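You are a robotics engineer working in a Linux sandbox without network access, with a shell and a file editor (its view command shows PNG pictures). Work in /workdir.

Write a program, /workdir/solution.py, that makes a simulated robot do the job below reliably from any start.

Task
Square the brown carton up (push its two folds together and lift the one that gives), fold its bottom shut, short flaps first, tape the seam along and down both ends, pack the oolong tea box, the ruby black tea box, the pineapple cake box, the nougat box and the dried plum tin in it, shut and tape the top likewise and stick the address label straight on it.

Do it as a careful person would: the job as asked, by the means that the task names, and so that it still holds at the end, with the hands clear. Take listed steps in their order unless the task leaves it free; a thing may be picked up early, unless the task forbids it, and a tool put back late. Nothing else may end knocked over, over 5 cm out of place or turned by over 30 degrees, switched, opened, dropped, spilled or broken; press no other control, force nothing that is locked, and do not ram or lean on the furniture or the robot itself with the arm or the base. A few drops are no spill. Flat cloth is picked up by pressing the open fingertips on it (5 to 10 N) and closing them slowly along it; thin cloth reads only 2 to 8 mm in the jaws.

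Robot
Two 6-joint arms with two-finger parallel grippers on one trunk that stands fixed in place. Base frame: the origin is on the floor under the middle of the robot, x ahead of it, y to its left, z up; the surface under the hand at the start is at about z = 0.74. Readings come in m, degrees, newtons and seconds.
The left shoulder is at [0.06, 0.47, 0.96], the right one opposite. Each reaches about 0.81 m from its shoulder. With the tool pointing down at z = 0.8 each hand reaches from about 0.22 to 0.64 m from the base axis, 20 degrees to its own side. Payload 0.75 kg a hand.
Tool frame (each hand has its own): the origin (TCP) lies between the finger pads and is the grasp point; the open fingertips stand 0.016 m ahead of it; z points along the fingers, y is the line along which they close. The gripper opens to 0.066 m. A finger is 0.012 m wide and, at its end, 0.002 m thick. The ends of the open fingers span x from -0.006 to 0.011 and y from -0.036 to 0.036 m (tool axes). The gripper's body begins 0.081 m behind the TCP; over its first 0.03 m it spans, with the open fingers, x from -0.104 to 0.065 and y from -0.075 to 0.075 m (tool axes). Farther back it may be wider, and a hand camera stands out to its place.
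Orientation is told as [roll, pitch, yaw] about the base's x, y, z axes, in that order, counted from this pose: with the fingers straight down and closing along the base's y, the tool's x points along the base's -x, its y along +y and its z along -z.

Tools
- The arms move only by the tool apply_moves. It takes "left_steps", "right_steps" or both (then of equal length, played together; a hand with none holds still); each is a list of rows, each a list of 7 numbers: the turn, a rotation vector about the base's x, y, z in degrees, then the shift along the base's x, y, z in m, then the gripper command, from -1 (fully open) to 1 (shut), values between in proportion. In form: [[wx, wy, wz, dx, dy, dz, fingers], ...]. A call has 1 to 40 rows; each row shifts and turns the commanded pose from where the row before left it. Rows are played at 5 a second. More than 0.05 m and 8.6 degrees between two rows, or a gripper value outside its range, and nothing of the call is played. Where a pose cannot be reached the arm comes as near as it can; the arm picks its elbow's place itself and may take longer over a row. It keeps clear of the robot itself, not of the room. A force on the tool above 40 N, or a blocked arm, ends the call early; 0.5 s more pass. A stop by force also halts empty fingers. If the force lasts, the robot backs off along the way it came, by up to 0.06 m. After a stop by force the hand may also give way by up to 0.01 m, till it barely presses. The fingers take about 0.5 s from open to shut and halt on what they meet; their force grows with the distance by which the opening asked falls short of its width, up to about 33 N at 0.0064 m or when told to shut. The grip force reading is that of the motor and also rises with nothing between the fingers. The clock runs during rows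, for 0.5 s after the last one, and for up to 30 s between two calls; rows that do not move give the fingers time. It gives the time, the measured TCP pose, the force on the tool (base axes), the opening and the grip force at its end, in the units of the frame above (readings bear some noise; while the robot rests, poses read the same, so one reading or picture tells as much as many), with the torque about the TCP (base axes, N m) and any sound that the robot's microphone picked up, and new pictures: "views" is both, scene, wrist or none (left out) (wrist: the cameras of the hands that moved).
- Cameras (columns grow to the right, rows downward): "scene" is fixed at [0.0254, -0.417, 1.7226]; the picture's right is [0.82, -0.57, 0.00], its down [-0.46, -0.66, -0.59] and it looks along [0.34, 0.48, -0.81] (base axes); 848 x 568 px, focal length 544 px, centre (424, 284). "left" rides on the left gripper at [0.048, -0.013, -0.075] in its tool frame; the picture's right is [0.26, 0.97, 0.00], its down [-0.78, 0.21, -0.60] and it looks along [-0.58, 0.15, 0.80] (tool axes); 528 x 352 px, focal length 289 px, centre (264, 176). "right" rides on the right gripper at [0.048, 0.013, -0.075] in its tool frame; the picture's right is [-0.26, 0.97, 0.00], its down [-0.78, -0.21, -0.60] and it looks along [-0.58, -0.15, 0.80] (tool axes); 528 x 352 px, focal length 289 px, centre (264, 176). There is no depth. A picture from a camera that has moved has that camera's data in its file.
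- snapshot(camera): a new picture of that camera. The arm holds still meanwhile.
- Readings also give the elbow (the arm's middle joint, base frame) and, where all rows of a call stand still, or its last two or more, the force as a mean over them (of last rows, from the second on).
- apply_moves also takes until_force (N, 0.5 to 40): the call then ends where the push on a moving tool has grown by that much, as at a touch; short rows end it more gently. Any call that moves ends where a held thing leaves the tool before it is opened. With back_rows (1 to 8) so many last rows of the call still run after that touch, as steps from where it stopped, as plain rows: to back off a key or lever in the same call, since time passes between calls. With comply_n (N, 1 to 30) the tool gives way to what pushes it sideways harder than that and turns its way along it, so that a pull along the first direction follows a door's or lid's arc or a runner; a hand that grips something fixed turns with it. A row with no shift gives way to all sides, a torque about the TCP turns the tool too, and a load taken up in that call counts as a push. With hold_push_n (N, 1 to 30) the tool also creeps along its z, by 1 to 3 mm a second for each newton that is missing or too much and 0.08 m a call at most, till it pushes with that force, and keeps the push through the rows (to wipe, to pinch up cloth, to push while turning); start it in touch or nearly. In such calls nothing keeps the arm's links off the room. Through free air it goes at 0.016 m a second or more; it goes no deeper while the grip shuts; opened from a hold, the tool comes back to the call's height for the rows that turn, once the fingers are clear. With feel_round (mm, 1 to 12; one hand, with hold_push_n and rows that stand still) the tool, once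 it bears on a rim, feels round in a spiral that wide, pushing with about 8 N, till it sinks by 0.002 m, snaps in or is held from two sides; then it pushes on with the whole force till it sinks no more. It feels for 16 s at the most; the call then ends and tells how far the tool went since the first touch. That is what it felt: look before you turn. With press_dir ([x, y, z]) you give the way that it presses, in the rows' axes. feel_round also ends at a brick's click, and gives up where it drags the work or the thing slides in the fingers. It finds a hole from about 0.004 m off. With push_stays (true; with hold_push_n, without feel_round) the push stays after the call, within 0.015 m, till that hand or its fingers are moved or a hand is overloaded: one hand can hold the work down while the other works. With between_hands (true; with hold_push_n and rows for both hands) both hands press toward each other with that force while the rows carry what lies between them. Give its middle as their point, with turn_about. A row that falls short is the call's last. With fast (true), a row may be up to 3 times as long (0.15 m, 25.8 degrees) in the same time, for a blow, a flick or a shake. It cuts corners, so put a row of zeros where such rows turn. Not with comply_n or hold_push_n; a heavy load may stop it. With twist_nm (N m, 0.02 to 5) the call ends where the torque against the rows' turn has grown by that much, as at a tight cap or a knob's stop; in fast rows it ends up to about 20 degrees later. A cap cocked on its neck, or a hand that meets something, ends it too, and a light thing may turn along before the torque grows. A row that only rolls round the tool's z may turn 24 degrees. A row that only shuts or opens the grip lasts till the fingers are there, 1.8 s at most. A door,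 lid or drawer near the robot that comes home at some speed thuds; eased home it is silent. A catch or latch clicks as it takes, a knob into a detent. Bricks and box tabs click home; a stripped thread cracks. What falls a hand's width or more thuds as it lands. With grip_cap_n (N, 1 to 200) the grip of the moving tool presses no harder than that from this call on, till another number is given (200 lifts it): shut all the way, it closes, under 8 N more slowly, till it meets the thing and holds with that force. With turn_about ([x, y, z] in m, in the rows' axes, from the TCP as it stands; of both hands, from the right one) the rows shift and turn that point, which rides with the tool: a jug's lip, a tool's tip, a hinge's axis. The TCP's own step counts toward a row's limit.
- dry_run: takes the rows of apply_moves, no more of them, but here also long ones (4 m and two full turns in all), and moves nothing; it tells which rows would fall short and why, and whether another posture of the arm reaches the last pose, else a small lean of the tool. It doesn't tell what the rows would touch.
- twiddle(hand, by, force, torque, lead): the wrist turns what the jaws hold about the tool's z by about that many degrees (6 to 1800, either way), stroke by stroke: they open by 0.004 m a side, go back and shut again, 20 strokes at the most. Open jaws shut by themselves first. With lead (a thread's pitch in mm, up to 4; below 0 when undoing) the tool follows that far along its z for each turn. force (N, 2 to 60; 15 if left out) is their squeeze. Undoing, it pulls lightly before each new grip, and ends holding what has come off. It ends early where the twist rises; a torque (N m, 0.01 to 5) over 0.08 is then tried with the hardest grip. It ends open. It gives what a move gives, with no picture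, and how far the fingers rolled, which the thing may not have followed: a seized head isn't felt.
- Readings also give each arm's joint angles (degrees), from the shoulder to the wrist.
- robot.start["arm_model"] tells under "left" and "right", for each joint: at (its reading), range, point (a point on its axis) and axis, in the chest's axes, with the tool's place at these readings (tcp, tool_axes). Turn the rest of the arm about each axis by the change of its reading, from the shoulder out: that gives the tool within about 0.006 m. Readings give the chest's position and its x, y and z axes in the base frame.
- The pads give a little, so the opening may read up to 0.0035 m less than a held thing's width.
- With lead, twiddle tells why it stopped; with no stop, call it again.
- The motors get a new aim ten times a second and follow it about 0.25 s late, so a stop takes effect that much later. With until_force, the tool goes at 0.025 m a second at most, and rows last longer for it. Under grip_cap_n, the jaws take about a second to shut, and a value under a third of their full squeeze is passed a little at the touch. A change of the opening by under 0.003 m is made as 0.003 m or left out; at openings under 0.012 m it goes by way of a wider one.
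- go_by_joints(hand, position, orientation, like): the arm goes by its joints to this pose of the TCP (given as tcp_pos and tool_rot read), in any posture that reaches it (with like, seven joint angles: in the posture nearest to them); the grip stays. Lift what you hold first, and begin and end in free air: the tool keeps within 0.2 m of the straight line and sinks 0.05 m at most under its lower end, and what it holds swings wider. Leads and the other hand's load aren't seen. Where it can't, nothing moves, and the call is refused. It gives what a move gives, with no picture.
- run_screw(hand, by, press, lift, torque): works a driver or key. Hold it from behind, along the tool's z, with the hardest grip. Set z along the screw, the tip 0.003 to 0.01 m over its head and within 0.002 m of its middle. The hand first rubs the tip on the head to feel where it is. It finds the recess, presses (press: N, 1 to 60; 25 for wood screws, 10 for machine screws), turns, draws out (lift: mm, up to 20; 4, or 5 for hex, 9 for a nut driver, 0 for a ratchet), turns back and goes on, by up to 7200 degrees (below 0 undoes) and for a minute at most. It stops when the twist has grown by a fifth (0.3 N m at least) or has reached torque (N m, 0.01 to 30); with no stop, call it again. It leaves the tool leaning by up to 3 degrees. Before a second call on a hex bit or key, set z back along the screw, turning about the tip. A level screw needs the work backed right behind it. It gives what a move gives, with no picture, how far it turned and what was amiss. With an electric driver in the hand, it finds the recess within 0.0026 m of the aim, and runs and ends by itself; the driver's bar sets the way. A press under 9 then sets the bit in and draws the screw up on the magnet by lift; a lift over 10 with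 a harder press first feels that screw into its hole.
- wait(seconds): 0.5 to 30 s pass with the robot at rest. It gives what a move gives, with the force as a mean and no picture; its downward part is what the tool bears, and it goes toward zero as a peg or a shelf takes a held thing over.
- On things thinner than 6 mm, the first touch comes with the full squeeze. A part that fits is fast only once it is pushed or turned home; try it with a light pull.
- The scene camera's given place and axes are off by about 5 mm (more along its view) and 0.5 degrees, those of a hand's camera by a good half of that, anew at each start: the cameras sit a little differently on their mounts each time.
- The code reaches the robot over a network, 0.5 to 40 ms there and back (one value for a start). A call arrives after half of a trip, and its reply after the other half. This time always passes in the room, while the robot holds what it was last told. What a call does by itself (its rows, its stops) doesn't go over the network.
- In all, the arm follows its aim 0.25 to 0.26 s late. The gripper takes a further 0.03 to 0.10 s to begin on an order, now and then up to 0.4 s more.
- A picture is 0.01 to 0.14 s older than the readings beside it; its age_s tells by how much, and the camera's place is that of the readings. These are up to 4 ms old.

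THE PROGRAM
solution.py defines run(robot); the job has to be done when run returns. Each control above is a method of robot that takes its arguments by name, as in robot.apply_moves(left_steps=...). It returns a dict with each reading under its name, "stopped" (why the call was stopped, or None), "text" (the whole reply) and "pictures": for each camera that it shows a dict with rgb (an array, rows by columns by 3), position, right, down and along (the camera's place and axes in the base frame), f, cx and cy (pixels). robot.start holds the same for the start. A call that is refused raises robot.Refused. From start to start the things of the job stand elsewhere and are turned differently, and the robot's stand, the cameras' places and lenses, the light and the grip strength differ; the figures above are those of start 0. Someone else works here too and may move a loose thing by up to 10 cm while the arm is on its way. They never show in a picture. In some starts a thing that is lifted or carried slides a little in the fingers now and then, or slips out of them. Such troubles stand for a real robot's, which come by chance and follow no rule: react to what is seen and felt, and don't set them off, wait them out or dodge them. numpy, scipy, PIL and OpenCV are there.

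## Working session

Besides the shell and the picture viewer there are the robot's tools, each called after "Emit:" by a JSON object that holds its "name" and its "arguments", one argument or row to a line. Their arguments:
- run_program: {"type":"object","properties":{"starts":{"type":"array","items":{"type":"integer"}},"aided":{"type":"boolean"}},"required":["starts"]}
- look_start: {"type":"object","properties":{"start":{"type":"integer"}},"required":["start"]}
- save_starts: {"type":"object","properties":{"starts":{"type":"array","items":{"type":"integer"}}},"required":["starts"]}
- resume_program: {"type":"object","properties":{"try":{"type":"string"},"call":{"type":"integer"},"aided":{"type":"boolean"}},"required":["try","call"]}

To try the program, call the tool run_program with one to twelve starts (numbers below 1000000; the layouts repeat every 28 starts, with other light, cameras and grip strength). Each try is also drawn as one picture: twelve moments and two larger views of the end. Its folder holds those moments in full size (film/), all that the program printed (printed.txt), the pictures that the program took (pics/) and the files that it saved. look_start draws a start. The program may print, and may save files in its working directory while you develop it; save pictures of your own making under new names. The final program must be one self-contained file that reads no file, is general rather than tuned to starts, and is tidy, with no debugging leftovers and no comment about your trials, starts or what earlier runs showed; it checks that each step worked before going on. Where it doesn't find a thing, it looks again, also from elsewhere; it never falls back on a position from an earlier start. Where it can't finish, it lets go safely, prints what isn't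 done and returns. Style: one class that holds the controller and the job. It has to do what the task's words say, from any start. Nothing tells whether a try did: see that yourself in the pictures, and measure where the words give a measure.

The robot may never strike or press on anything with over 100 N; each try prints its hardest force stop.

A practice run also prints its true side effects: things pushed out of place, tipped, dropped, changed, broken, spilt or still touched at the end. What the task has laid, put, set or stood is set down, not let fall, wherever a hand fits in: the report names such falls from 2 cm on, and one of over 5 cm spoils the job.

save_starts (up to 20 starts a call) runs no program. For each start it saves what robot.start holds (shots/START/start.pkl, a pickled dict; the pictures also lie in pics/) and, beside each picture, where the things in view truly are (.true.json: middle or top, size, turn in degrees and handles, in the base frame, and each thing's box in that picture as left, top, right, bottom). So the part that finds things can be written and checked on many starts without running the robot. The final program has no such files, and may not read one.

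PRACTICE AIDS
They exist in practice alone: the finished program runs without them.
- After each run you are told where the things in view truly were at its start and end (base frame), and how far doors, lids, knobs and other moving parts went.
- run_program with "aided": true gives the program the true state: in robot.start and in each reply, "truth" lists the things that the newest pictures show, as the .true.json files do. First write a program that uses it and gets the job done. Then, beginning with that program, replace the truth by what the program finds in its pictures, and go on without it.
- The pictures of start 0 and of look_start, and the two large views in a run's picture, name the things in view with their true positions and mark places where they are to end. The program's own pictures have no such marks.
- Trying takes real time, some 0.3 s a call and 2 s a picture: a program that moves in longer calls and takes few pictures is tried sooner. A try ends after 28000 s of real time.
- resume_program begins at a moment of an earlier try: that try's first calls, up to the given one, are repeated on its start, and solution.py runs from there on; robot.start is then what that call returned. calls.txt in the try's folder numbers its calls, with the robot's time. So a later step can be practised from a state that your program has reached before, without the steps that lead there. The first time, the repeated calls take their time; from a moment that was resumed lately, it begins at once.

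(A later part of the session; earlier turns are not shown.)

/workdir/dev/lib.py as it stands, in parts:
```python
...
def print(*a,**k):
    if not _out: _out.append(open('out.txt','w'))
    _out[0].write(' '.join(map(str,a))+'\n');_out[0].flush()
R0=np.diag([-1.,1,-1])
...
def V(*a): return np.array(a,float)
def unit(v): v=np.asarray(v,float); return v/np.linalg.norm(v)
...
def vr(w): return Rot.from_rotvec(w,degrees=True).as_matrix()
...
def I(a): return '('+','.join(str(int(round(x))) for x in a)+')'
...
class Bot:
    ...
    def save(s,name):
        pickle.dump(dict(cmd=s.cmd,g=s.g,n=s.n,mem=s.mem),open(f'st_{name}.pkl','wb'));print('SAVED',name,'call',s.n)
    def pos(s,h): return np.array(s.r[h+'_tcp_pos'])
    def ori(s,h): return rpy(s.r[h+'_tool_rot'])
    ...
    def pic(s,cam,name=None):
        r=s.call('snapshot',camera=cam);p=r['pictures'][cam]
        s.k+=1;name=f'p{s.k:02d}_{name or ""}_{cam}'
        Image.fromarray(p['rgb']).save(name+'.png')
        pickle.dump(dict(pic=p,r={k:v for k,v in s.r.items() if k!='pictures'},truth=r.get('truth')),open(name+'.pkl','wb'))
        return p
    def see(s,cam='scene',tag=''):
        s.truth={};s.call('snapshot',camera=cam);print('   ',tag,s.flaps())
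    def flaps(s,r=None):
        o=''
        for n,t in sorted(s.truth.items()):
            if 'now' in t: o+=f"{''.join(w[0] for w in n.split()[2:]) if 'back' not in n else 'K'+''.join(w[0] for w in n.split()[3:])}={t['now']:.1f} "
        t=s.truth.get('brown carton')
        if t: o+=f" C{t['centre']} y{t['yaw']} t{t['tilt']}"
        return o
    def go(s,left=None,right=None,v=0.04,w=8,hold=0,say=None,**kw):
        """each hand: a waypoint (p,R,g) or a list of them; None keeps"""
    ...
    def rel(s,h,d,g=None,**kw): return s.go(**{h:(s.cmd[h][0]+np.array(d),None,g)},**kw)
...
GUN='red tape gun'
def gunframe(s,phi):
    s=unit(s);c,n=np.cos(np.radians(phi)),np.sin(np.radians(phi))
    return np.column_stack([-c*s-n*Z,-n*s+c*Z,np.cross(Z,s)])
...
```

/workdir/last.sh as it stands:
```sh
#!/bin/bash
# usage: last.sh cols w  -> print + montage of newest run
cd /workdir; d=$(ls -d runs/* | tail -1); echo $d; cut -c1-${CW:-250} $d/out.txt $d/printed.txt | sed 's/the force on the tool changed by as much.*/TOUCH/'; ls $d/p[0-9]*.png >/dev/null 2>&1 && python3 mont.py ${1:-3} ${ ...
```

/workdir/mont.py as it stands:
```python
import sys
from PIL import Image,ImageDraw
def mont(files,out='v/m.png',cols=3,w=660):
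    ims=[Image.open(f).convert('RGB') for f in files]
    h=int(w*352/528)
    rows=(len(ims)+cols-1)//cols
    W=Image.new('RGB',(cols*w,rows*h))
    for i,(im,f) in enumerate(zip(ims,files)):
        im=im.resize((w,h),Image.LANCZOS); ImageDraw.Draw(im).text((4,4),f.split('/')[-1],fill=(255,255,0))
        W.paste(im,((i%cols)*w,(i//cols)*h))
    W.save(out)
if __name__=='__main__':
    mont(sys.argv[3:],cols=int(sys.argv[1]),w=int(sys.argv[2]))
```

View /workdir/v/m.png

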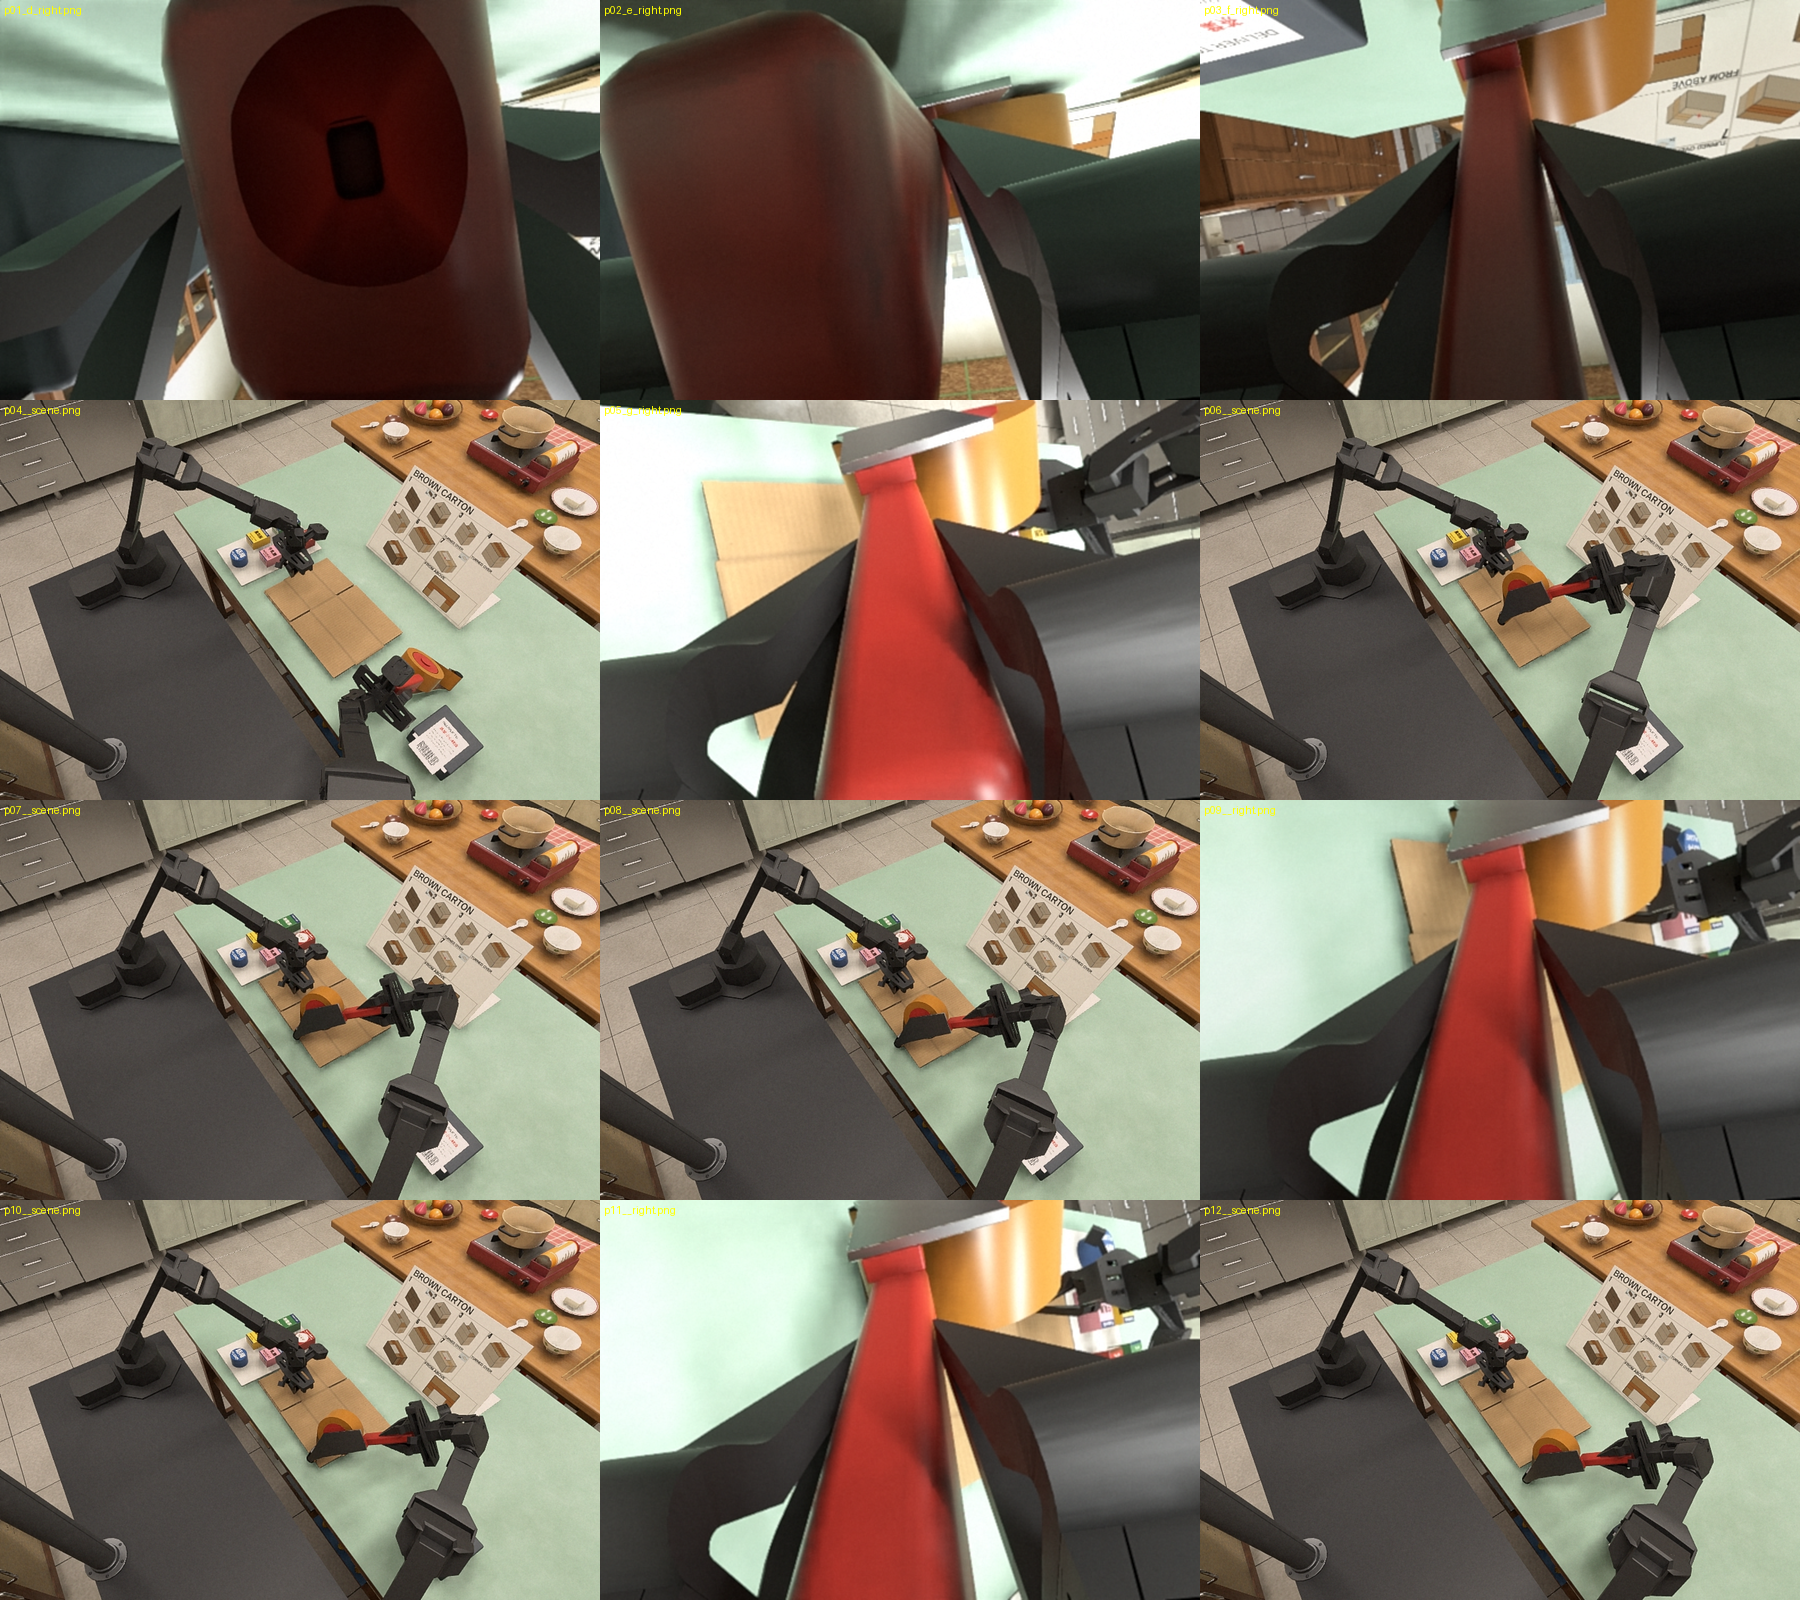

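```bash
cd /workdir; cat >> dev/lib.py <<'E'
from scipy.optimize import least_squares
GC=V(-.1415,.0505,0);GH=V(-.2346,.0323,0)
def gunpose(b,h='right'):
    t=b.truth[GUN];c=V(*t['centre']);hd=V(*t['handles'][0]);Rt=b.ori(h)
    G0=b.mem.get('G_in');G0=Rt@G0 if G0 is not None else np.column_stack([Rt[:,2],Rt[:,1],-Rt[:,0]])
    def f(w):
        G=vr(w)@G0;e=(np.degrees(np.arctan2(G[1,0],G[0,0]))-t['yaw']+180)%360-180
        return np.r_[(G@(GC-GH)-(c-hd))/.0005,(np.degrees(np.arccos(np.clip(G[2,2],-1,1)))-t['tilt'])/.4,e*np.hypot(G[0,0],G[1,0])/.4*(abs(G[2,0])<.9),w/8]
    G=vr(least_squares(f,np.zeros(3)).x)@G0;P=(c-G@GC+hd-G@GH)/2
    b.mem['G_in']=Rt.T@G;b.mem['P_in']=Rt.T@(P-b.pos(h))
    return P,G
def gunsay(b,s=(0,-1,0)):
    if GUN not in b.truth: return 'no gun'
    P,G=gunpose(b);s=unit(s);Gi=b.mem['G_in']
    return f"   GUN P{I(P*1000)} phi={np.degrees(np.arctan2(-G[2,0],-G[:,0]@s)):.1f} bank={np.degrees(np.arcsin(G[2,2])):.1f} skew={np.degrees(np.arcsin(G[:,2]@s)):.1f} | beta={np.degrees(np.arctan2(-Gi[0,0],Gi[2,0])):.1f} pitch={np.degrees(np.arcsin(Gi[1,0])):.1f} Pin{I(b.mem['P_in']*1000)}"
def gunat(b,P,G):
    R=G@b.mem['G_in'].T
    return np.array(P)-R@b.mem['P_in'],R
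E
cat > solution.py <<'E'
import sys; sys.path.insert(0,'/workdir/dev')
from lib import *
def run(robot):
    b=Bot(robot,'/workdir/runs/017_start0/st_lift.pkl')
    b.see();print(gunsay(b))
    b.go(right=(V(.42,-.22,1.03),R0),hold=3,say='hang');b.see();print(gunsay(b))
    S=[0,-1,0]
    b.go(right=gunat(b,[.45,.08,.83],gunframe(S,45)),hold=2,say='upright');b.see();print(gunsay(b))
    b.go(left=([.42,.22,.78],));b.go(left=([.42,.22,.74],),v=0.005,until_force=8,say='hold')
    b.go(right=gunat(b,[.45,.10,.80],gunframe(S,45)),hold=2,say='upright');b.pic('scene');print(gunsay(b))
    b.save('upright')
    b.rel('right',[0,0,-.05],v=0.005,until_force=4,say='touch');b.pic('scene');print(gunsay(b));b.save('touch')
    b.rel('right',[0,0,-.005],v=0.005,say='press')
    for i in range(4):
        b.rel('right',[0,-.03,0],v=0.005,say='roll');b.pic('scene');print(gunsay(b),b.flaps()[-40:])
    b.save('rolled')
E
```

```text
(no output)
```

Emit:
{"name": "resume_program", "arguments": {
  "try": "017_start0",
  "call": 8,
  "aided": true
}}

```text
start 0: the program ran to its end; ended at 29 s after 20 calls; force stops 0; side effects: parcel left bottom is still touched; parcel gun is still touched; picture: runs/018_start0/film.png
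truly, at the start (base frame, m): brown carton middle [0.47, 0.155, 0.742], turned -90.0 degrees; oolong tea box middle [0.555, 0.452, 0.766], turned -92.0 degrees; brown carton inside top [0.425, 0.155, 0.818], turned -90.0 degrees; ruby black tea box middle [0.551, 0.358, 0.766], turned -92.0 degrees; pineapple cake box middle [0.442, 0.456, 0.764], turned -92.0 degrees; nougat box middle [0.438, 0.362, 0.764], turned -92.0 degrees; dried plum tin middle [0.343, 0.413, 0.766], turned -92.0 degrees; address label middle [0.419, -0.387, 0.815], turned -91.0 degrees; label feeder middle [0.445, -0.388, 0.777], turned -91.0 degrees; white parts board middle [0.455, 0.409, 0.743], turned -92.0 degrees; brown carton left bottom flap middle [0.385, 0.19, 0.748], turned to 0.0 degrees (shut 90.0, open 0.0); brown carton front bottom flap middle [0.381, 0.155, 0.742], turned to 0.0 degrees (shut 90.0, open 0.0); brown carton left wall middle [0.47, 0.19, 0.748], turned to 2.0 degrees (shut 90.0, open 0.0); red tape gun middle [0.492, -0.218, 0.769], turned 3.0 degrees; brown carton left top flap middle [0.555, 0.19, 0.748], turned to 0.0 degrees (shut 90.0, open 0.0); brown carton front top flap middle [0.559, 0.155, 0.742], turned to 0.0 degrees (shut 90.0, open 0.0)
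truly, at the end (base frame, m): brown carton middle [0.47, 0.155, 0.742], turned -90.0 degrees; oolong tea box middle [0.555, 0.452, 0.766], turned -92.0 degrees; brown carton inside top [0.426, 0.154, 0.819], turned -90.0 degrees; ruby black tea box middle [0.551, 0.358, 0.766], turned -92.0 degrees; pineapple cake box middle [0.442, 0.456, 0.764], turned -92.0 degrees; nougat box middle [0.438, 0.362, 0.764], turned -92.0 degrees; dried plum tin middle [0.343, 0.413, 0.766], turned -92.0 degrees; address label middle [0.419, -0.387, 0.815], turned -91.0 degrees; brown carton left bottom flap middle [0.385, 0.19, 0.748], turned to 0.4 degrees (shut 90.0, open 0.0); brown carton left wall middle [0.47, 0.19, 0.749], turned to 2.0 degrees (shut 90.0, open 0.0); brown carton front bottom flap middle [0.382, 0.155, 0.742], turned to 0.0 degrees (shut 90.0, open 0.0); red tape gun middle [0.455, -0.085, 0.898], turned 88.0 degrees; brown carton left top flap middle [0.555, 0.19, 0.749], turned to 0.0 degrees (shut 90.0, open 0.0); brown carton front top flap middle [0.559, 0.155, 0.742], turned to 0.0 degrees (shut 90.0, open 0.0); white parts board middle [0.455, 0.409, 0.743], turned -92.0 degrees; brown carton back bottom flap middle [0.382, 0.005, 0.751], turned to 0.0 degrees (shut 90.0, open 0.0)
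truly, parts that move: brown carton left bottom flap turns from 90 (shut) to 0 (open) degrees: 0 at the start, 0 to 0.4 on the way, 0.4 at the end; brown carton front bottom flap turns from 90 (shut) to 0 (open) degrees: 0 at the start, 0 to 0 on the way, 0 at the end; brown carton left wall turns from 90 (shut) to 0 (open) degrees: 2 at the start, 2 to 2 on the way, 2 at the end; brown carton left top flap turns from 90 (shut) to 0 (open) degrees: 0 at the start, 0 to 0 on the way, 0 at the end; brown carton front top flap turns from 90 (shut) to 0 (open) degrees: 0 at the start, 0 to 0 on the way, 0 at the end; brown carton back bottom flap turns from 90 (shut) to 0 (open) degrees: 0 at the start, 0 to 0 on the way, 0 at the end; brown carton back wall turns from 90 (shut) to 0 (open) degrees: 178 at the start, 178 to 178 on the way, 178 at the end
```

```bash
cd /workdir; ./last.sh 2 800 | grep -v 'bf='
```

```text
runs/018_start0
   GUN P(591,-292,766) phi=91.2 bank=51.0 skew=-2.5 | beta=-7.5 pitch=-2.0 Pin(24,-52,229)
[10] 12s hang r:(418,-221,1027) e(-2,-1,-3) r(-1,0,0) F(-6,-4,-7) w22  
   GUN P(404,-256,800) phi=90.2 bank=-5.0 skew=-2.3 | beta=-4.9 pitch=1.0 Pin(14,-30,228)
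[12] 14s upright r:(448,-60,1008) e(2,-4,-7) r(-2,0,-1) F(0,0,-3) w22  
   GUN P(460,67,823) phi=47.1 bank=-1.0 skew=3.0 | beta=-4.2 pitch=0.7 Pin(8,-30,223)
[15] 17s hold l:(420,221,765) e(0,1,0) r(0,0,0) F(-1,0,2) w0  stopped in row 6 (left hand): TOUCH
[16] 18s upright r:(445,-42,974) e(3,-8,-7) r(-2,0,-1) F(0,1,-1) w22  
   GUN P(456,85,787) phi=47.4 bank=-0.1 skew=1.4 | beta=-4.0 pitch=0.5 Pin(8,-31,224)
SAVED upright call 17
[18] 20s touch r:(445,-41,945) e(3,-6,0) r(-1,0,-1) F(-1,-1,0) w22  stopped in row 9 (right hand): TOUCH
   GUN P(458,94,764) phi=44.9 bank=-0.0 skew=2.1 | beta=-3.7 pitch=2.1 Pin(6,-24,225)
SAVED touch call 19
[20] 21s press r:(444,-41,946) e(2,-6,5) r(-2,0,-1) F(-1,0,0) w22  
[21] 23s roll r:(445,-64,941) e(3,1,1) r(-1,0,-1) F(4,5,2) w22  
   GUN P(458,75,764) phi=43.6 bank=-0.0 skew=2.1 | beta=-3.2 pitch=3.5 Pin(4,-19,225)  lw=2.0  C[0.47, 0.155, 0.742] y-90.0 t0
[23] 25s roll r:(444,-94,941) e(2,0,1) r(-2,1,-1) F(5,3,1) w22  
   GUN P(457,45,764) phi=43.6 bank=-0.0 skew=2.1 | beta=-3.0 pitch=3.7 Pin(3,-18,225)  lw=2.0  C[0.47, 0.155, 0.742] y-90.0 t0
[25] 27s roll r:(444,-126,940) e(2,-1,0) r(-1,1,-1) F(4,3,1) w22  
   GUN P(457,14,764) phi=43.6 bank=0.1 skew=1.6 | beta=-3.3 pitch=3.6 Pin(4,-18,224)  lw=2.0  C[0.47, 0.155, 0.742] y-90.0 t0
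[27] 29s roll r:(444,-157,940) e(2,-2,0) r(-2,1,-1) F(5,3,0) w22  
   GUN P(457,-17,765) phi=43.3 bank=-0.0 skew=2.1 | beta=-2.9 pitch=4.0 Pin(3,-16,225)  lw=2.0  C[0.47, 0.155, 0.742] y-90.0 t0
SAVED rolled call 28
```

View /workdir/v/m.png

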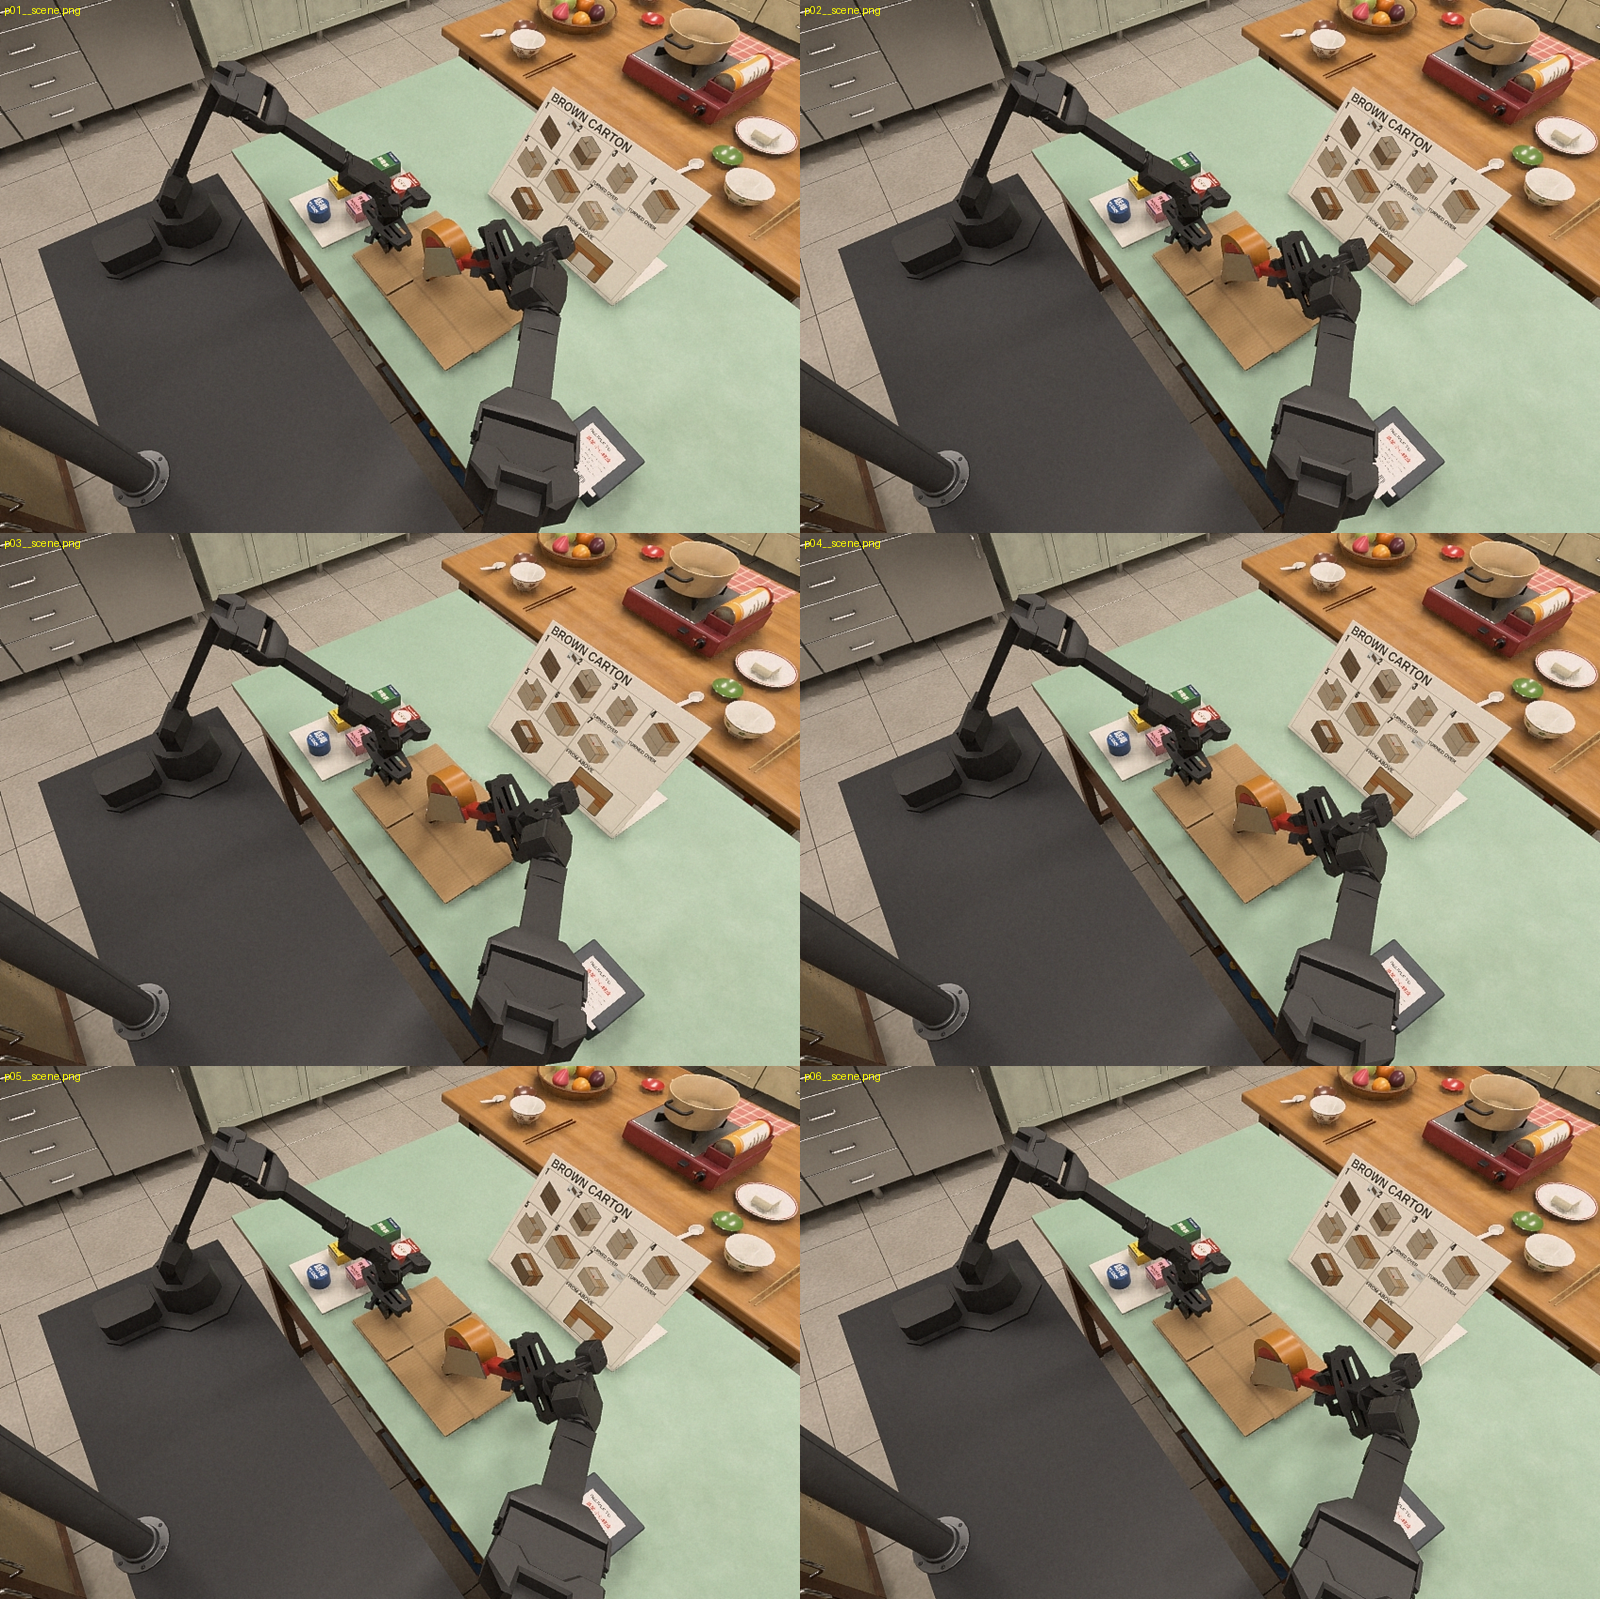

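```bash
cd /workdir; cat > solution.py <<'E'
import sys; sys.path.insert(0,'/workdir/dev')
from lib import *
def run(robot):
    b=Bot(robot,'/workdir/runs/018_start0/st_touch.pkl')
    for i in range(5):
        b.rel('right',[0,0,-.009],v=0.005,say='press')
        b.rel('right',[0,-.03,0],v=0.005,say='roll');b.pic('scene');print(gunsay(b))
    b.save('rolled')
    b.rel('right',[0,0,.08],v=0.005,say='up');b.pic('scene');print(gunsay(b))
E
cat > crop.py <<'E'
import sys,glob
from PIL import Image,ImageDraw
x0,y0,x1,y1,sc,cols=map(int,sys.argv[1:7]);fs=sys.argv[7:]
ims=[Image.open(f).crop((x0,y0,x1,y1)).resize(((x1-x0)*sc,(y1-y0)*sc),Image.LANCZOS) for f in fs]
w,h=ims[0].size;M=Image.new('RGB',(w*cols,h*((len(ims)+cols-1)//cols)))
for i,(im,f) in enumerate(zip(ims,fs)):
    ImageDraw.Draw(im).text((3,3),f.split('/')[-1],fill=(255,255,0));M.paste(im,(w*(i%cols),h*(i//cols)))
M.save('/workdir/v/m.png')
E
```

```text
(no output)
```

Emit:
{"name": "resume_program", "arguments": {
  "try": "018_start0",
  "call": 19,
  "aided": true
}}

```text
start 0: the program ran to its end; ended at 38 s after 17 calls; force stops 0; side effects: parcel gun is still touched; picture: runs/019_start0/film.png
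truly, at the start (base frame, m): brown carton middle [0.47, 0.155, 0.742], turned -90.0 degrees; oolong tea box middle [0.555, 0.452, 0.766], turned -92.0 degrees; brown carton inside top [0.425, 0.155, 0.818], turned -90.0 degrees; ruby black tea box middle [0.551, 0.358, 0.766], turned -92.0 degrees; pineapple cake box middle [0.442, 0.456, 0.764], turned -92.0 degrees; nougat box middle [0.438, 0.362, 0.764], turned -92.0 degrees; dried plum tin middle [0.343, 0.413, 0.766], turned -92.0 degrees; address label middle [0.419, -0.387, 0.815], turned -91.0 degrees; label feeder middle [0.445, -0.388, 0.777], turned -91.0 degrees; white parts board middle [0.455, 0.409, 0.743], turned -92.0 degrees; brown carton left bottom flap middle [0.385, 0.19, 0.748], turned to 0.0 degrees (shut 90.0, open 0.0); brown carton front bottom flap middle [0.381, 0.155, 0.742], turned to 0.0 degrees (shut 90.0, open 0.0); brown carton left wall middle [0.47, 0.19, 0.748], turned to 2.0 degrees (shut 90.0, open 0.0); red tape gun middle [0.492, -0.218, 0.769], turned 3.0 degrees; brown carton left top flap middle [0.555, 0.19, 0.748], turned to 0.0 degrees (shut 90.0, open 0.0); brown carton front top flap middle [0.559, 0.155, 0.742], turned to 0.0 degrees (shut 90.0, open 0.0)
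truly, at the end (base frame, m): brown carton middle [0.471, 0.155, 0.742], turned -90.0 degrees; oolong tea box middle [0.555, 0.452, 0.766], turned -92.0 degrees; brown carton inside top [0.426, 0.155, 0.818], turned -90.0 degrees; ruby black tea box middle [0.551, 0.358, 0.766], turned -92.0 degrees; pineapple cake box middle [0.442, 0.456, 0.764], turned -92.0 degrees; nougat box middle [0.438, 0.362, 0.764], turned -92.0 degrees; dried plum tin middle [0.343, 0.413, 0.766], turned -92.0 degrees; address label middle [0.419, -0.387, 0.815], turned -91.0 degrees; brown carton left bottom flap middle [0.386, 0.19, 0.748], turned to 0.4 degrees (shut 90.0, open 0.0); brown carton left wall middle [0.471, 0.19, 0.748], turned to 2.0 degrees (shut 90.0, open 0.0); brown carton front bottom flap middle [0.382, 0.155, 0.742], turned to 0.0 degrees (shut 90.0, open 0.0); red tape gun middle [0.451, -0.116, 0.921], turned 90.0 degrees; brown carton left top flap middle [0.556, 0.19, 0.748], turned to 0.0 degrees (shut 90.0, open 0.0); brown carton front top flap middle [0.559, 0.154, 0.742], turned to 0.0 degrees (shut 90.0, open 0.0); white parts board middle [0.455, 0.409, 0.743], turned -92.0 degrees; brown carton back bottom flap middle [0.381, 0.005, 0.751], turned to 0.0 degrees (shut 90.0, open 0.0)
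truly, parts that move: brown carton left bottom flap turns from 90 (shut) to 0 (open) degrees: 0 at the start, 0 to 0.4 on the way, 0.4 at the end; brown carton front bottom flap turns from 90 (shut) to 0 (open) degrees: 0 at the start, 0 to 0 on the way, 0 at the end; brown carton left wall turns from 90 (shut) to 0 (open) degrees: 2 at the start, 2 to 2 on the way, 2 at the end; brown carton left top flap turns from 90 (shut) to 0 (open) degrees: 0 at the start, 0 to 0 on the way, 0 at the end; brown carton front top flap turns from 90 (shut) to 0 (open) degrees: 0 at the start, 0 to 0 on the way, 0 at the end; brown carton back bottom flap turns from 90 (shut) to 0 (open) degrees: 0 at the start, 0 to 0 on the way, 0 at the end; brown carton back wall turns from 90 (shut) to 0 (open) degrees: 178 at the start, 178 to 178 on the way, 178 at the end; brown carton right bottom flap turns from 90 (shut) to 0 (open) degrees: -0 at the start, -0 to -0 on the way, -0 at the end
```

```bash
cd /workdir; ./last.sh 2 800 | grep -v 'bf='; python3 crop.py 370 200 570 400 3 3 $(ls -d runs/*|tail -1)/p*.png 2>&1 | tail -1;  python3 crop.py 370 200 570 400 3 3 $(ls -d runs/*|tail -1)/p[0-9]*.png
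```

```text
runs/019_start0
[20] 21s press r:(444,-41,952) e(2,-6,16) r(-1,0,-1) F(1,2,1) w22  
[21] 23s roll r:(444,-64,943) e(3,0,7) r(-1,0,-1) F(4,4,2) w22  
   GUN P(457,81,764) phi=42.8 bank=-0.0 skew=1.3 | beta=-3.7 pitch=4.2 Pin(5,-16,231)
[23] 24s press r:(444,-66,941) e(3,-1,14) r(-1,0,-1) F(4,3,5) w22  
[24] 26s roll r:(444,-95,936) e(2,0,9) r(-1,0,-1) F(5,5,1) w23  
   GUN P(459,59,764) phi=40.1 bank=-0.0 skew=2.1 | beta=-3.1 pitch=6.7 Pin(3,-5,231)
[26] 27s press r:(444,-96,934) e(2,-2,16) r(-1,0,-1) F(3,1,5) w23  
[27] 29s roll r:(445,-125,932) e(3,0,14) r(-1,0,-1) F(4,3,2) w23  
   GUN P(460,33,764) phi=38.7 bank=-0.0 skew=2.0 | beta=-3.3 pitch=7.7 Pin(4,-2,231)
[29] 30s press r:(444,-126,931) e(3,-1,22) r(0,0,-1) F(2,0,6) w23  
[30] 32s roll r:(445,-154,929) e(3,1,20) r(0,0,-2) F(5,4,4) w23  
   GUN P(462,6,764) phi=37.9 bank=0.0 skew=2.8 | beta=-3.1 pitch=7.7 Pin(4,-1,230)
[32] 33s press r:(445,-154,928) e(3,1,28) r(0,0,-1) F(0,0,8) w23  
[33] 34s roll r:(445,-180,926) e(3,4,26) r(1,0,-2) F(3,3,8) w23  
   GUN P(463,-18,763) phi=37.4 bank=0.0 skew=2.8 | beta=-3.5 pitch=7.5 Pin(4,-1,231)
SAVED rolled call 34
[35] 38s up r:(442,-190,973) e(0,-6,-7) r(-3,2,0) F(0,1,-7) w22  
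   GUN P(448,-57,783) phi=47.1 bank=-1.9 skew=1.6 | beta=-3.2 pitch=1.4 Pin(4,-25,231)
```

View /workdir/v/m.png

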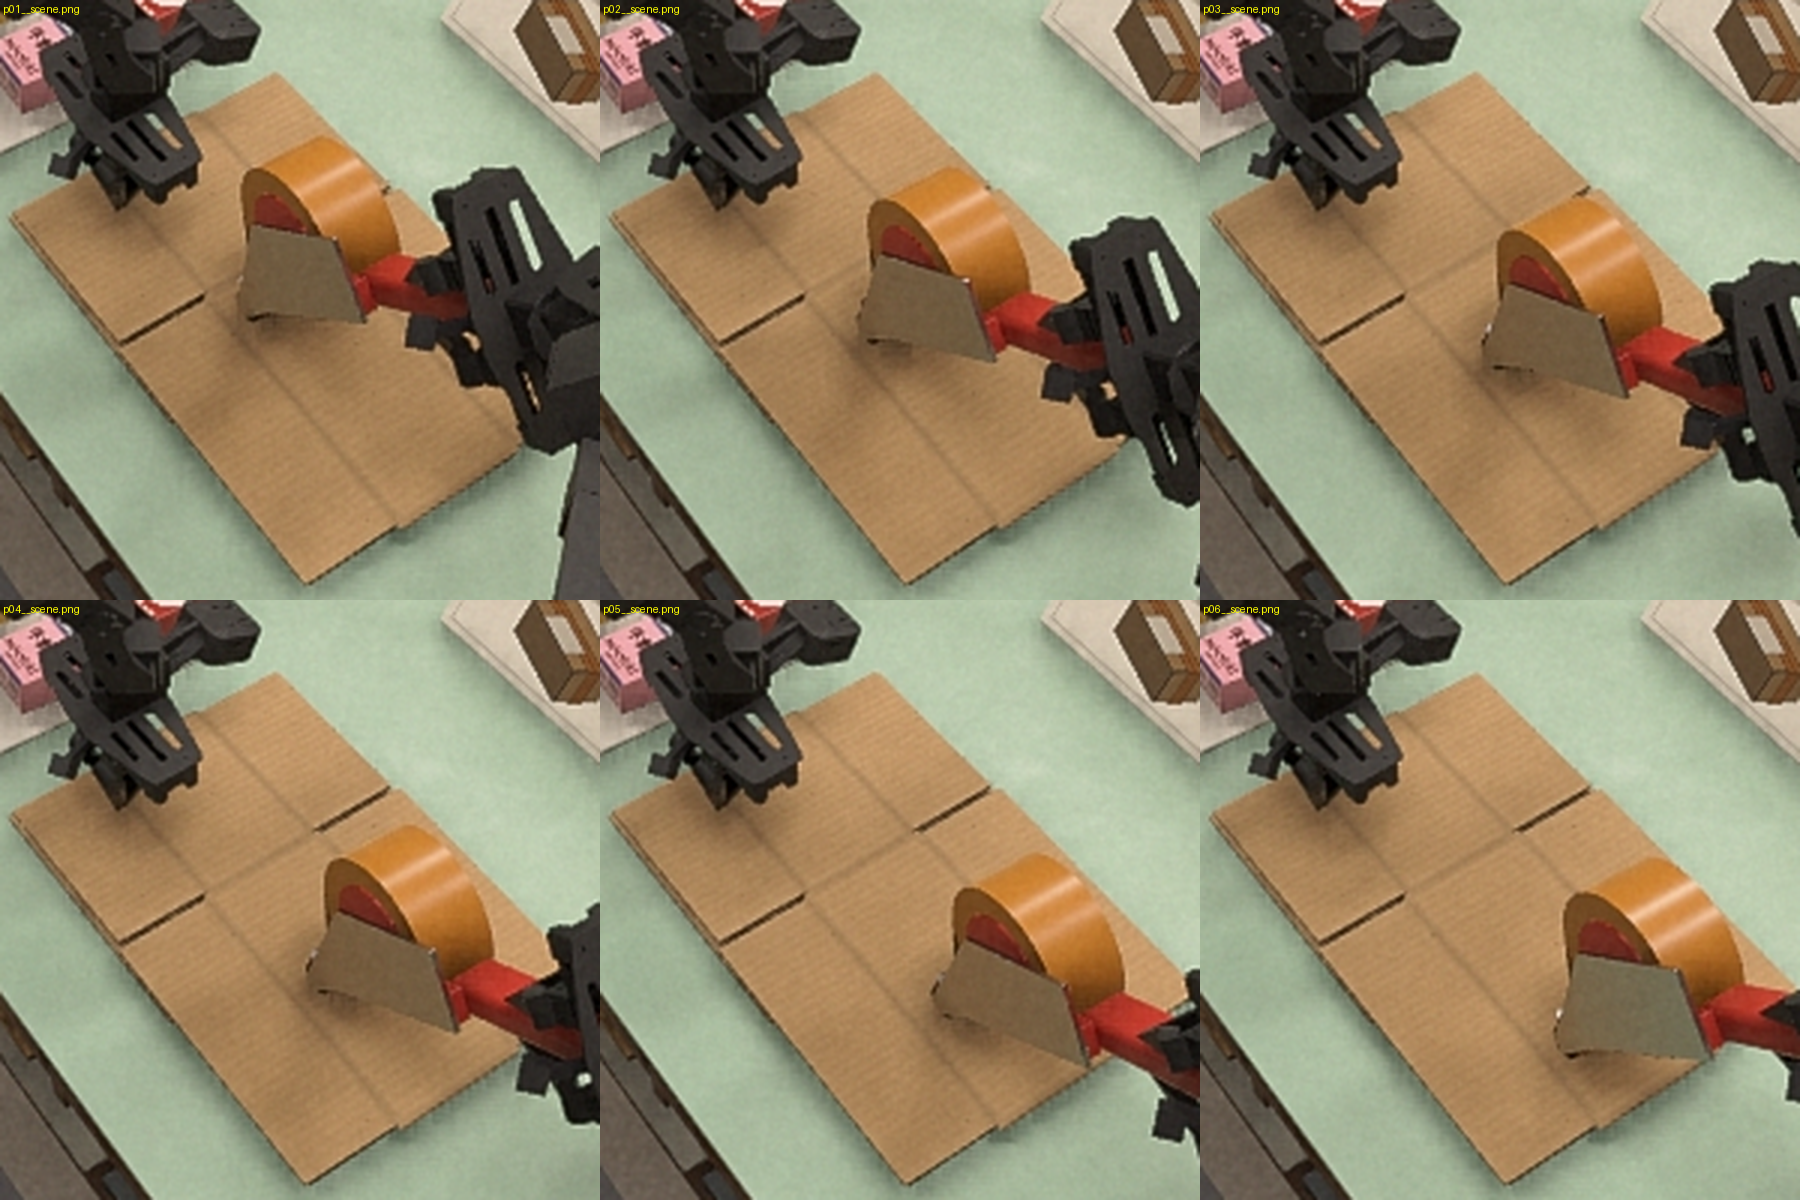

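```bash
cd /workdir; cat runs/012_start0/solution.py; cut -c1-200 runs/012_start0/out.txt; cat runs/010_start0/solution.py; cut -c1-200 runs/010_start0/out.txt | head -30
```

```text
import sys; sys.path.insert(0,'/workdir/dev')
from lib import *
def run(robot):
    b=Bot(robot,'/workdir/runs/010_start0/st_open.pkl')
    yv=0.039
    def C(a): t=np.radians(a);return V(0.455,yv-0.15*np.cos(t),0.7435+0.15*np.sin(t))
    for a,r,pre,lp in ((15,5,V(0,.022,.02),.008),(25,10,V(0,.014,.018),.008),(40,15,V(0,.01,.012),.004),(55,22,V(0,.008,.006),0),(65,25,V(0,.008,.004),0)):
        R=Ry(-15)@Rx(r)@R0
        b.go(right=(C(a)+V(0,-.004,-.007)-0.016*R[:,2]+pre,R),left=(b.cmd['left'][0]+V(0,lp,0),),v=0.008,say=f'a{a}');b.see()
    b.go(right=(C(35)+V(0,-.03,.02),R),v=0.015);b.see(tag='released')
    R=Ry(-10)@Rx(50)@R0
    b.go(right=(C(28)+V(0,-.02,.03),R,gw(0.05)))
    b.save('fork')
    for a in (30,45,60,75,88):
        b.go(right=(C(a)+0.012*R[:,2]+V(0,0,0.008*(a<60)),R),v=0.01,say=f'f{a}');b.see()
    b.pic('scene');b.pic('right')
    b.go(left=[([0.45,0.30,0.80],),([0.45,0.36,0.95],)]);b.see(tag='left off')
    for a in (100,112,124):
        b.go(right=(C(a)+0.014*R[:,2]+V(0,0,-0.004),R),v=0.01,say=f'f{a}');b.see()
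    b.pic('scene')
    b.go(right=(C(90)+V(0,-0.03,0.04),R),v=0.015);b.see(tag='released')
    b.call('wait',seconds=20);b.see(tag='later')
    b.pic('scene');b.save('sq')
[15] 17s a15 l:(457,264,756) e(10,17,10) r(0,-1,2) F(4,15,10) w0 r:(453,-107,792) e(2,-18,-19) r(-4,1,-1) F(6,-4,-1) w0  
     Kbf=0.0 Kw=167.0 lbf=0.0 ltf=0.0 lw=13.0 rbf=-0.0 rtf=-0.0  C[0.474, 0.148, 0.742] y-91.0 t0
[17] 18s a25 l:(456,264,756) e(9,9,10) r(0,-2,1) F(10,7,10) w0 r:(454,-105,818) e(3,-15,-16) r(-3,1,-1) F(5,-3,-1) w0  
     Kw=166.9 fbf=0.0 lbf=0.0 ltf=0.0 lw=13.1 rbf=-0.0 rtf=-0.0  C[0.474, 0.148, 0.75] y-91.0 t4
[19] 20s a40 l:(455,264,756) e(8,5,10) r(0,-2,1) F(11,1,6) w0 r:(451,-90,840) e(0,-16,-20) r(-3,2,-1) F(1,-6,-2) w0  
     Kbf=0.0 Kw=146.2 fbf=0.0 lbf=0.0 ltf=0.0 lw=33.8 rbf=-0.0  C[0.473, 0.147, 0.742] y-91.0 t0
[21] 21s a55 l:(455,264,756) e(8,5,10) r(0,-1,1) F(9,2,7) w0 r:(454,-62,870) e(3,-13,-9) r(-2,1,-1) F(-1,-8,4) w0  
     Kbf=0.0 Ktf=0.0 Kw=128.3 fbf=0.0 lbf=0.0 ltf=0.0 lw=51.7 rbf=-0.0  C[0.474, 0.147, 0.742] y-90.0 t0
[23] 22s a65 l:(454,264,756) e(7,5,10) r(0,-1,1) F(11,2,6) w0 r:(452,-33,894) e(1,-6,3) r(-1,0,-1) F(-4,-7,1) w0  
     Kbf=0.0 Ktf=0.0 Kw=115.5 fbf=0.0 lbf=0.0 ltf=0.0 lw=64.5 rbf=-0.0  C[0.473, 0.146, 0.745] y-91.0 t1
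    released Kw=160.6 fbf=0.0 lbf=0.0 ltf=0.0 lw=19.4 rbf=-0.0  C[0.473, 0.147, 0.742] y-90.0 t0
SAVED fork call 27
[28] 27s f30 r:(454,-85,824) e(-3,-3,5) r(0,1,-1) F(-4,-3,2) w50  
     Kbf=0.0 Kw=161.1 fbf=0.0 lbf=0.0 ltf=0.0 lw=18.9 rbf=-0.0 rtf=-0.0  C[0.473, 0.147, 0.742] y-90.0 t0
[30] 28s f45 r:(452,-64,835) e(-4,-6,-15) r(-1,2,-1) F(0,-1,-2) w50  
     Kbf=0.0 Ktf=0.0 Kw=161.1 fbf=0.0 lbf=0.0 ltf=0.0 lw=18.9 rbf=-0.0  C[0.473, 0.147, 0.742] y-90.0 t0
[32] 30s f60 r:(451,-31,858) e(-5,-4,-8) r(-1,1,-1) F(-2,-2,0) w50  
     Kbf=0.0 Ktf=0.0 Kw=161.1 fbf=0.0 lbf=0.0 ltf=0.0 lw=18.9 rbf=-0.0  C[0.473, 0.147, 0.742] y-90.0 t0
[34] 31s f75 r:(456,7,883) e(-1,-2,2) r(0,0,-1) F(-5,-4,1) w50  
     Kbf=0.0 Ktf=0.0 Kw=161.1 fbf=0.0 lbf=0.0 ltf=0.0 lw=18.9 rw=18.9  C[0.473, 0.147, 0.742] y-90.0 t0
[36] 32s f88 r:(455,40,888) e(-1,-3,3) r(-1,0,-1) F(-4,-5,1) w50  
     Kbf=0.0 Ktf=0.0 Kw=161.1 fbf=0.0 lbf=0.0 ltf=0.0 lw=18.9  C[0.473, 0.147, 0.742] y-90.0 t0
    left off Kbf=0.0 Ktf=0.0 Kw=161.1 fbf=0.0 lw=18.9 rbf=-0.0 rtf=-0.0  C[0.473, 0.147, 0.742] y-90.0 t0
[42] 36s f100 r:(457,72,879) e(0,-3,0) r(-1,0,-1) F(-5,-5,2) w50  
     Kbf=0.0 Ktf=0.0 Kw=161.1 fbf=0.0 lbf=0.0 lw=18.9 rbf=-0.0 rtf=-0.0  C[0.473, 0.147, 0.742] y-90.0 t0
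[44] 37s f112 r:(457,102,871) e(1,-4,1) r(-1,0,-1) F(-7,-6,1) w50  
     Kbf=0.0 Ktf=0.0 Kw=161.1 fbf=0.0 ftf=0.3 lbf=0.0 ltf=0.0 lw=18.9  C[0.473, 0.147, 0.742] y-90.0 t0
[46] 39s f124 r:(457,130,855) e(0,-4,0) r(-1,0,-1) F(-6,-8,1) w50  
     Kbf=0.0 Ktf=0.0 Kw=161.1 fbf=0.0 ftf=0.3 lbf=0.0 ltf=0.0 lw=18.9  C[0.473, 0.147, 0.742] y-90.0 t0
    released Kbf=0.0 Ktf=0.0 Kw=161.1 fbf=0.0 lbf=0.0 lw=18.9 rbf=-0.0  C[0.473, 0.147, 0.742] y-90.0 t0
    later Kbf=0.0 Ktf=0.0 Kw=161.1 fbf=0.0 lbf=0.0 lw=18.9 rbf=-0.0  C[0.473, 0.147, 0.742] y-90.0 t0
SAVED sq call 53
import sys; sys.path.insert(0,'/workdir/dev')
from lib import *
def run(robot):
    b=Bot(robot)
    for (al,ar,dz) in ((-25,0,0),(-25,22,0.005),(-25,22,0.008)):
        RL=Rx(al)@rpy([0,0,0]);RR=Ry(-10)@Rx(ar)@rpy([0,0,0])
        b.go(right=([0.45,-0.125,0.83],RR,1),left=([0.45,0.285,0.83],RL,1))
        b.see();c=b.truth['brown carton']['centre']
        x=c[0]-0.015;yL=c[1]+0.11;yR=c[1]-0.26
        b.go(right=([x,yR-0.018,0.775],RR),left=([x,yL+0.018,0.775],RL),hold=2)
        b.rel('right',[0,0,-0.04],until_force=4,v=0.005)
        b.rel('left',[0,0,-0.04],until_force=4,v=0.005)
        zr=b.pos('right')[2];zl=b.pos('left')[2]
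        b.go(right=([x,yR+0.002,zr+dz],RR),left=([x,yL-0.004,zl-0.007],RL),hold=1,v=0.005,say='')
        b.go(right=([x-0.015,yR+0.028,zr+dz],RR),left=([x-0.008,yL-0.026,zl-0.01],RL),hold=1,v=0.005,say='')
        b.see()
        for k in range(3):
            b.rel('right',[0,0.002,0.014],v=0.004,say='');b.see()
            if b.truth['brown carton left wall']['now']>4: b.save('open');b.pic('scene');return
        b.go(right=([x,yR+0.02,zr+dz],RR),v=0.01)
        b.go(right=([x,yR-0.02,zr+0.01],RR),left=([x,yL+0.02,zl+0.01],RL),v=0.01)
     Kbf=0.0 Kw=178.0 fbf=0.0 lbf=0.0 ltf=0.0 lw=2.0  C[0.47, 0.155, 0.742] y-90.0 t0
[4] 6s None r:(452,-125,757) e(-3,-2,0) r(-1,0,0) F(0,0,0) w0  stopped in row 6 (right hand): TOUCH
[5] 8s None l:(450,284,756) e(-5,1,0) r(0,0,0) F(1,1,5) w0  stopped in row 7 (left hand): TOUCH
[6] 10s  l:(452,268,756) e(-3,7,7) r(0,0,0) F(-8,8,9) w0 r:(453,-108,762) e(-2,-5,5) r(-1,0,0) F(-6,-8,3) w0  
[7] 12s  l:(456,266,756) e(9,27,10) r(0,-1,2) F(-5,27,22) w0 r:(455,-109,762) e(15,-32,5) r(-3,0,-2) F(-7,-28,11) w0  
     Kbf=0.0 Kw=178.0 fbf=0.0 lbf=0.0 ltf=0.0 lw=2.0  C[0.474, 0.15, 0.742] y-91.0 t0
[9] 13s  r:(453,-109,763) e(13,-34,-8) r(-4,0,-2) F(-4,-25,0) w0  
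     Kbf=0.0 Kw=178.0 fbf=0.0 lbf=0.0 ltf=0.0 lw=2.0  C[0.474, 0.149, 0.742] y-91.0 t0
[11] 14s  r:(451,-110,766) e(11,-36,-19) r(-5,1,-2) F(-2,-22,-2) w0  
     Kbf=0.0 Kw=176.5 fbf=0.0 lbf=0.0 ltf=0.0 lw=3.5  C[0.473, 0.149, 0.742] y-91.0 t0
[13] 16s  r:(452,-109,775) e(12,-38,-24) r(-6,1,-2) F(-2,-24,-1) w0  
     Kbf=0.0 Kw=173.2 fbf=0.0 lbf=0.0 ltf=0.0 lw=6.8 rbf=-0.0  C[0.474, 0.149, 0.742] y-91.0 t0
SAVED open call 14
```

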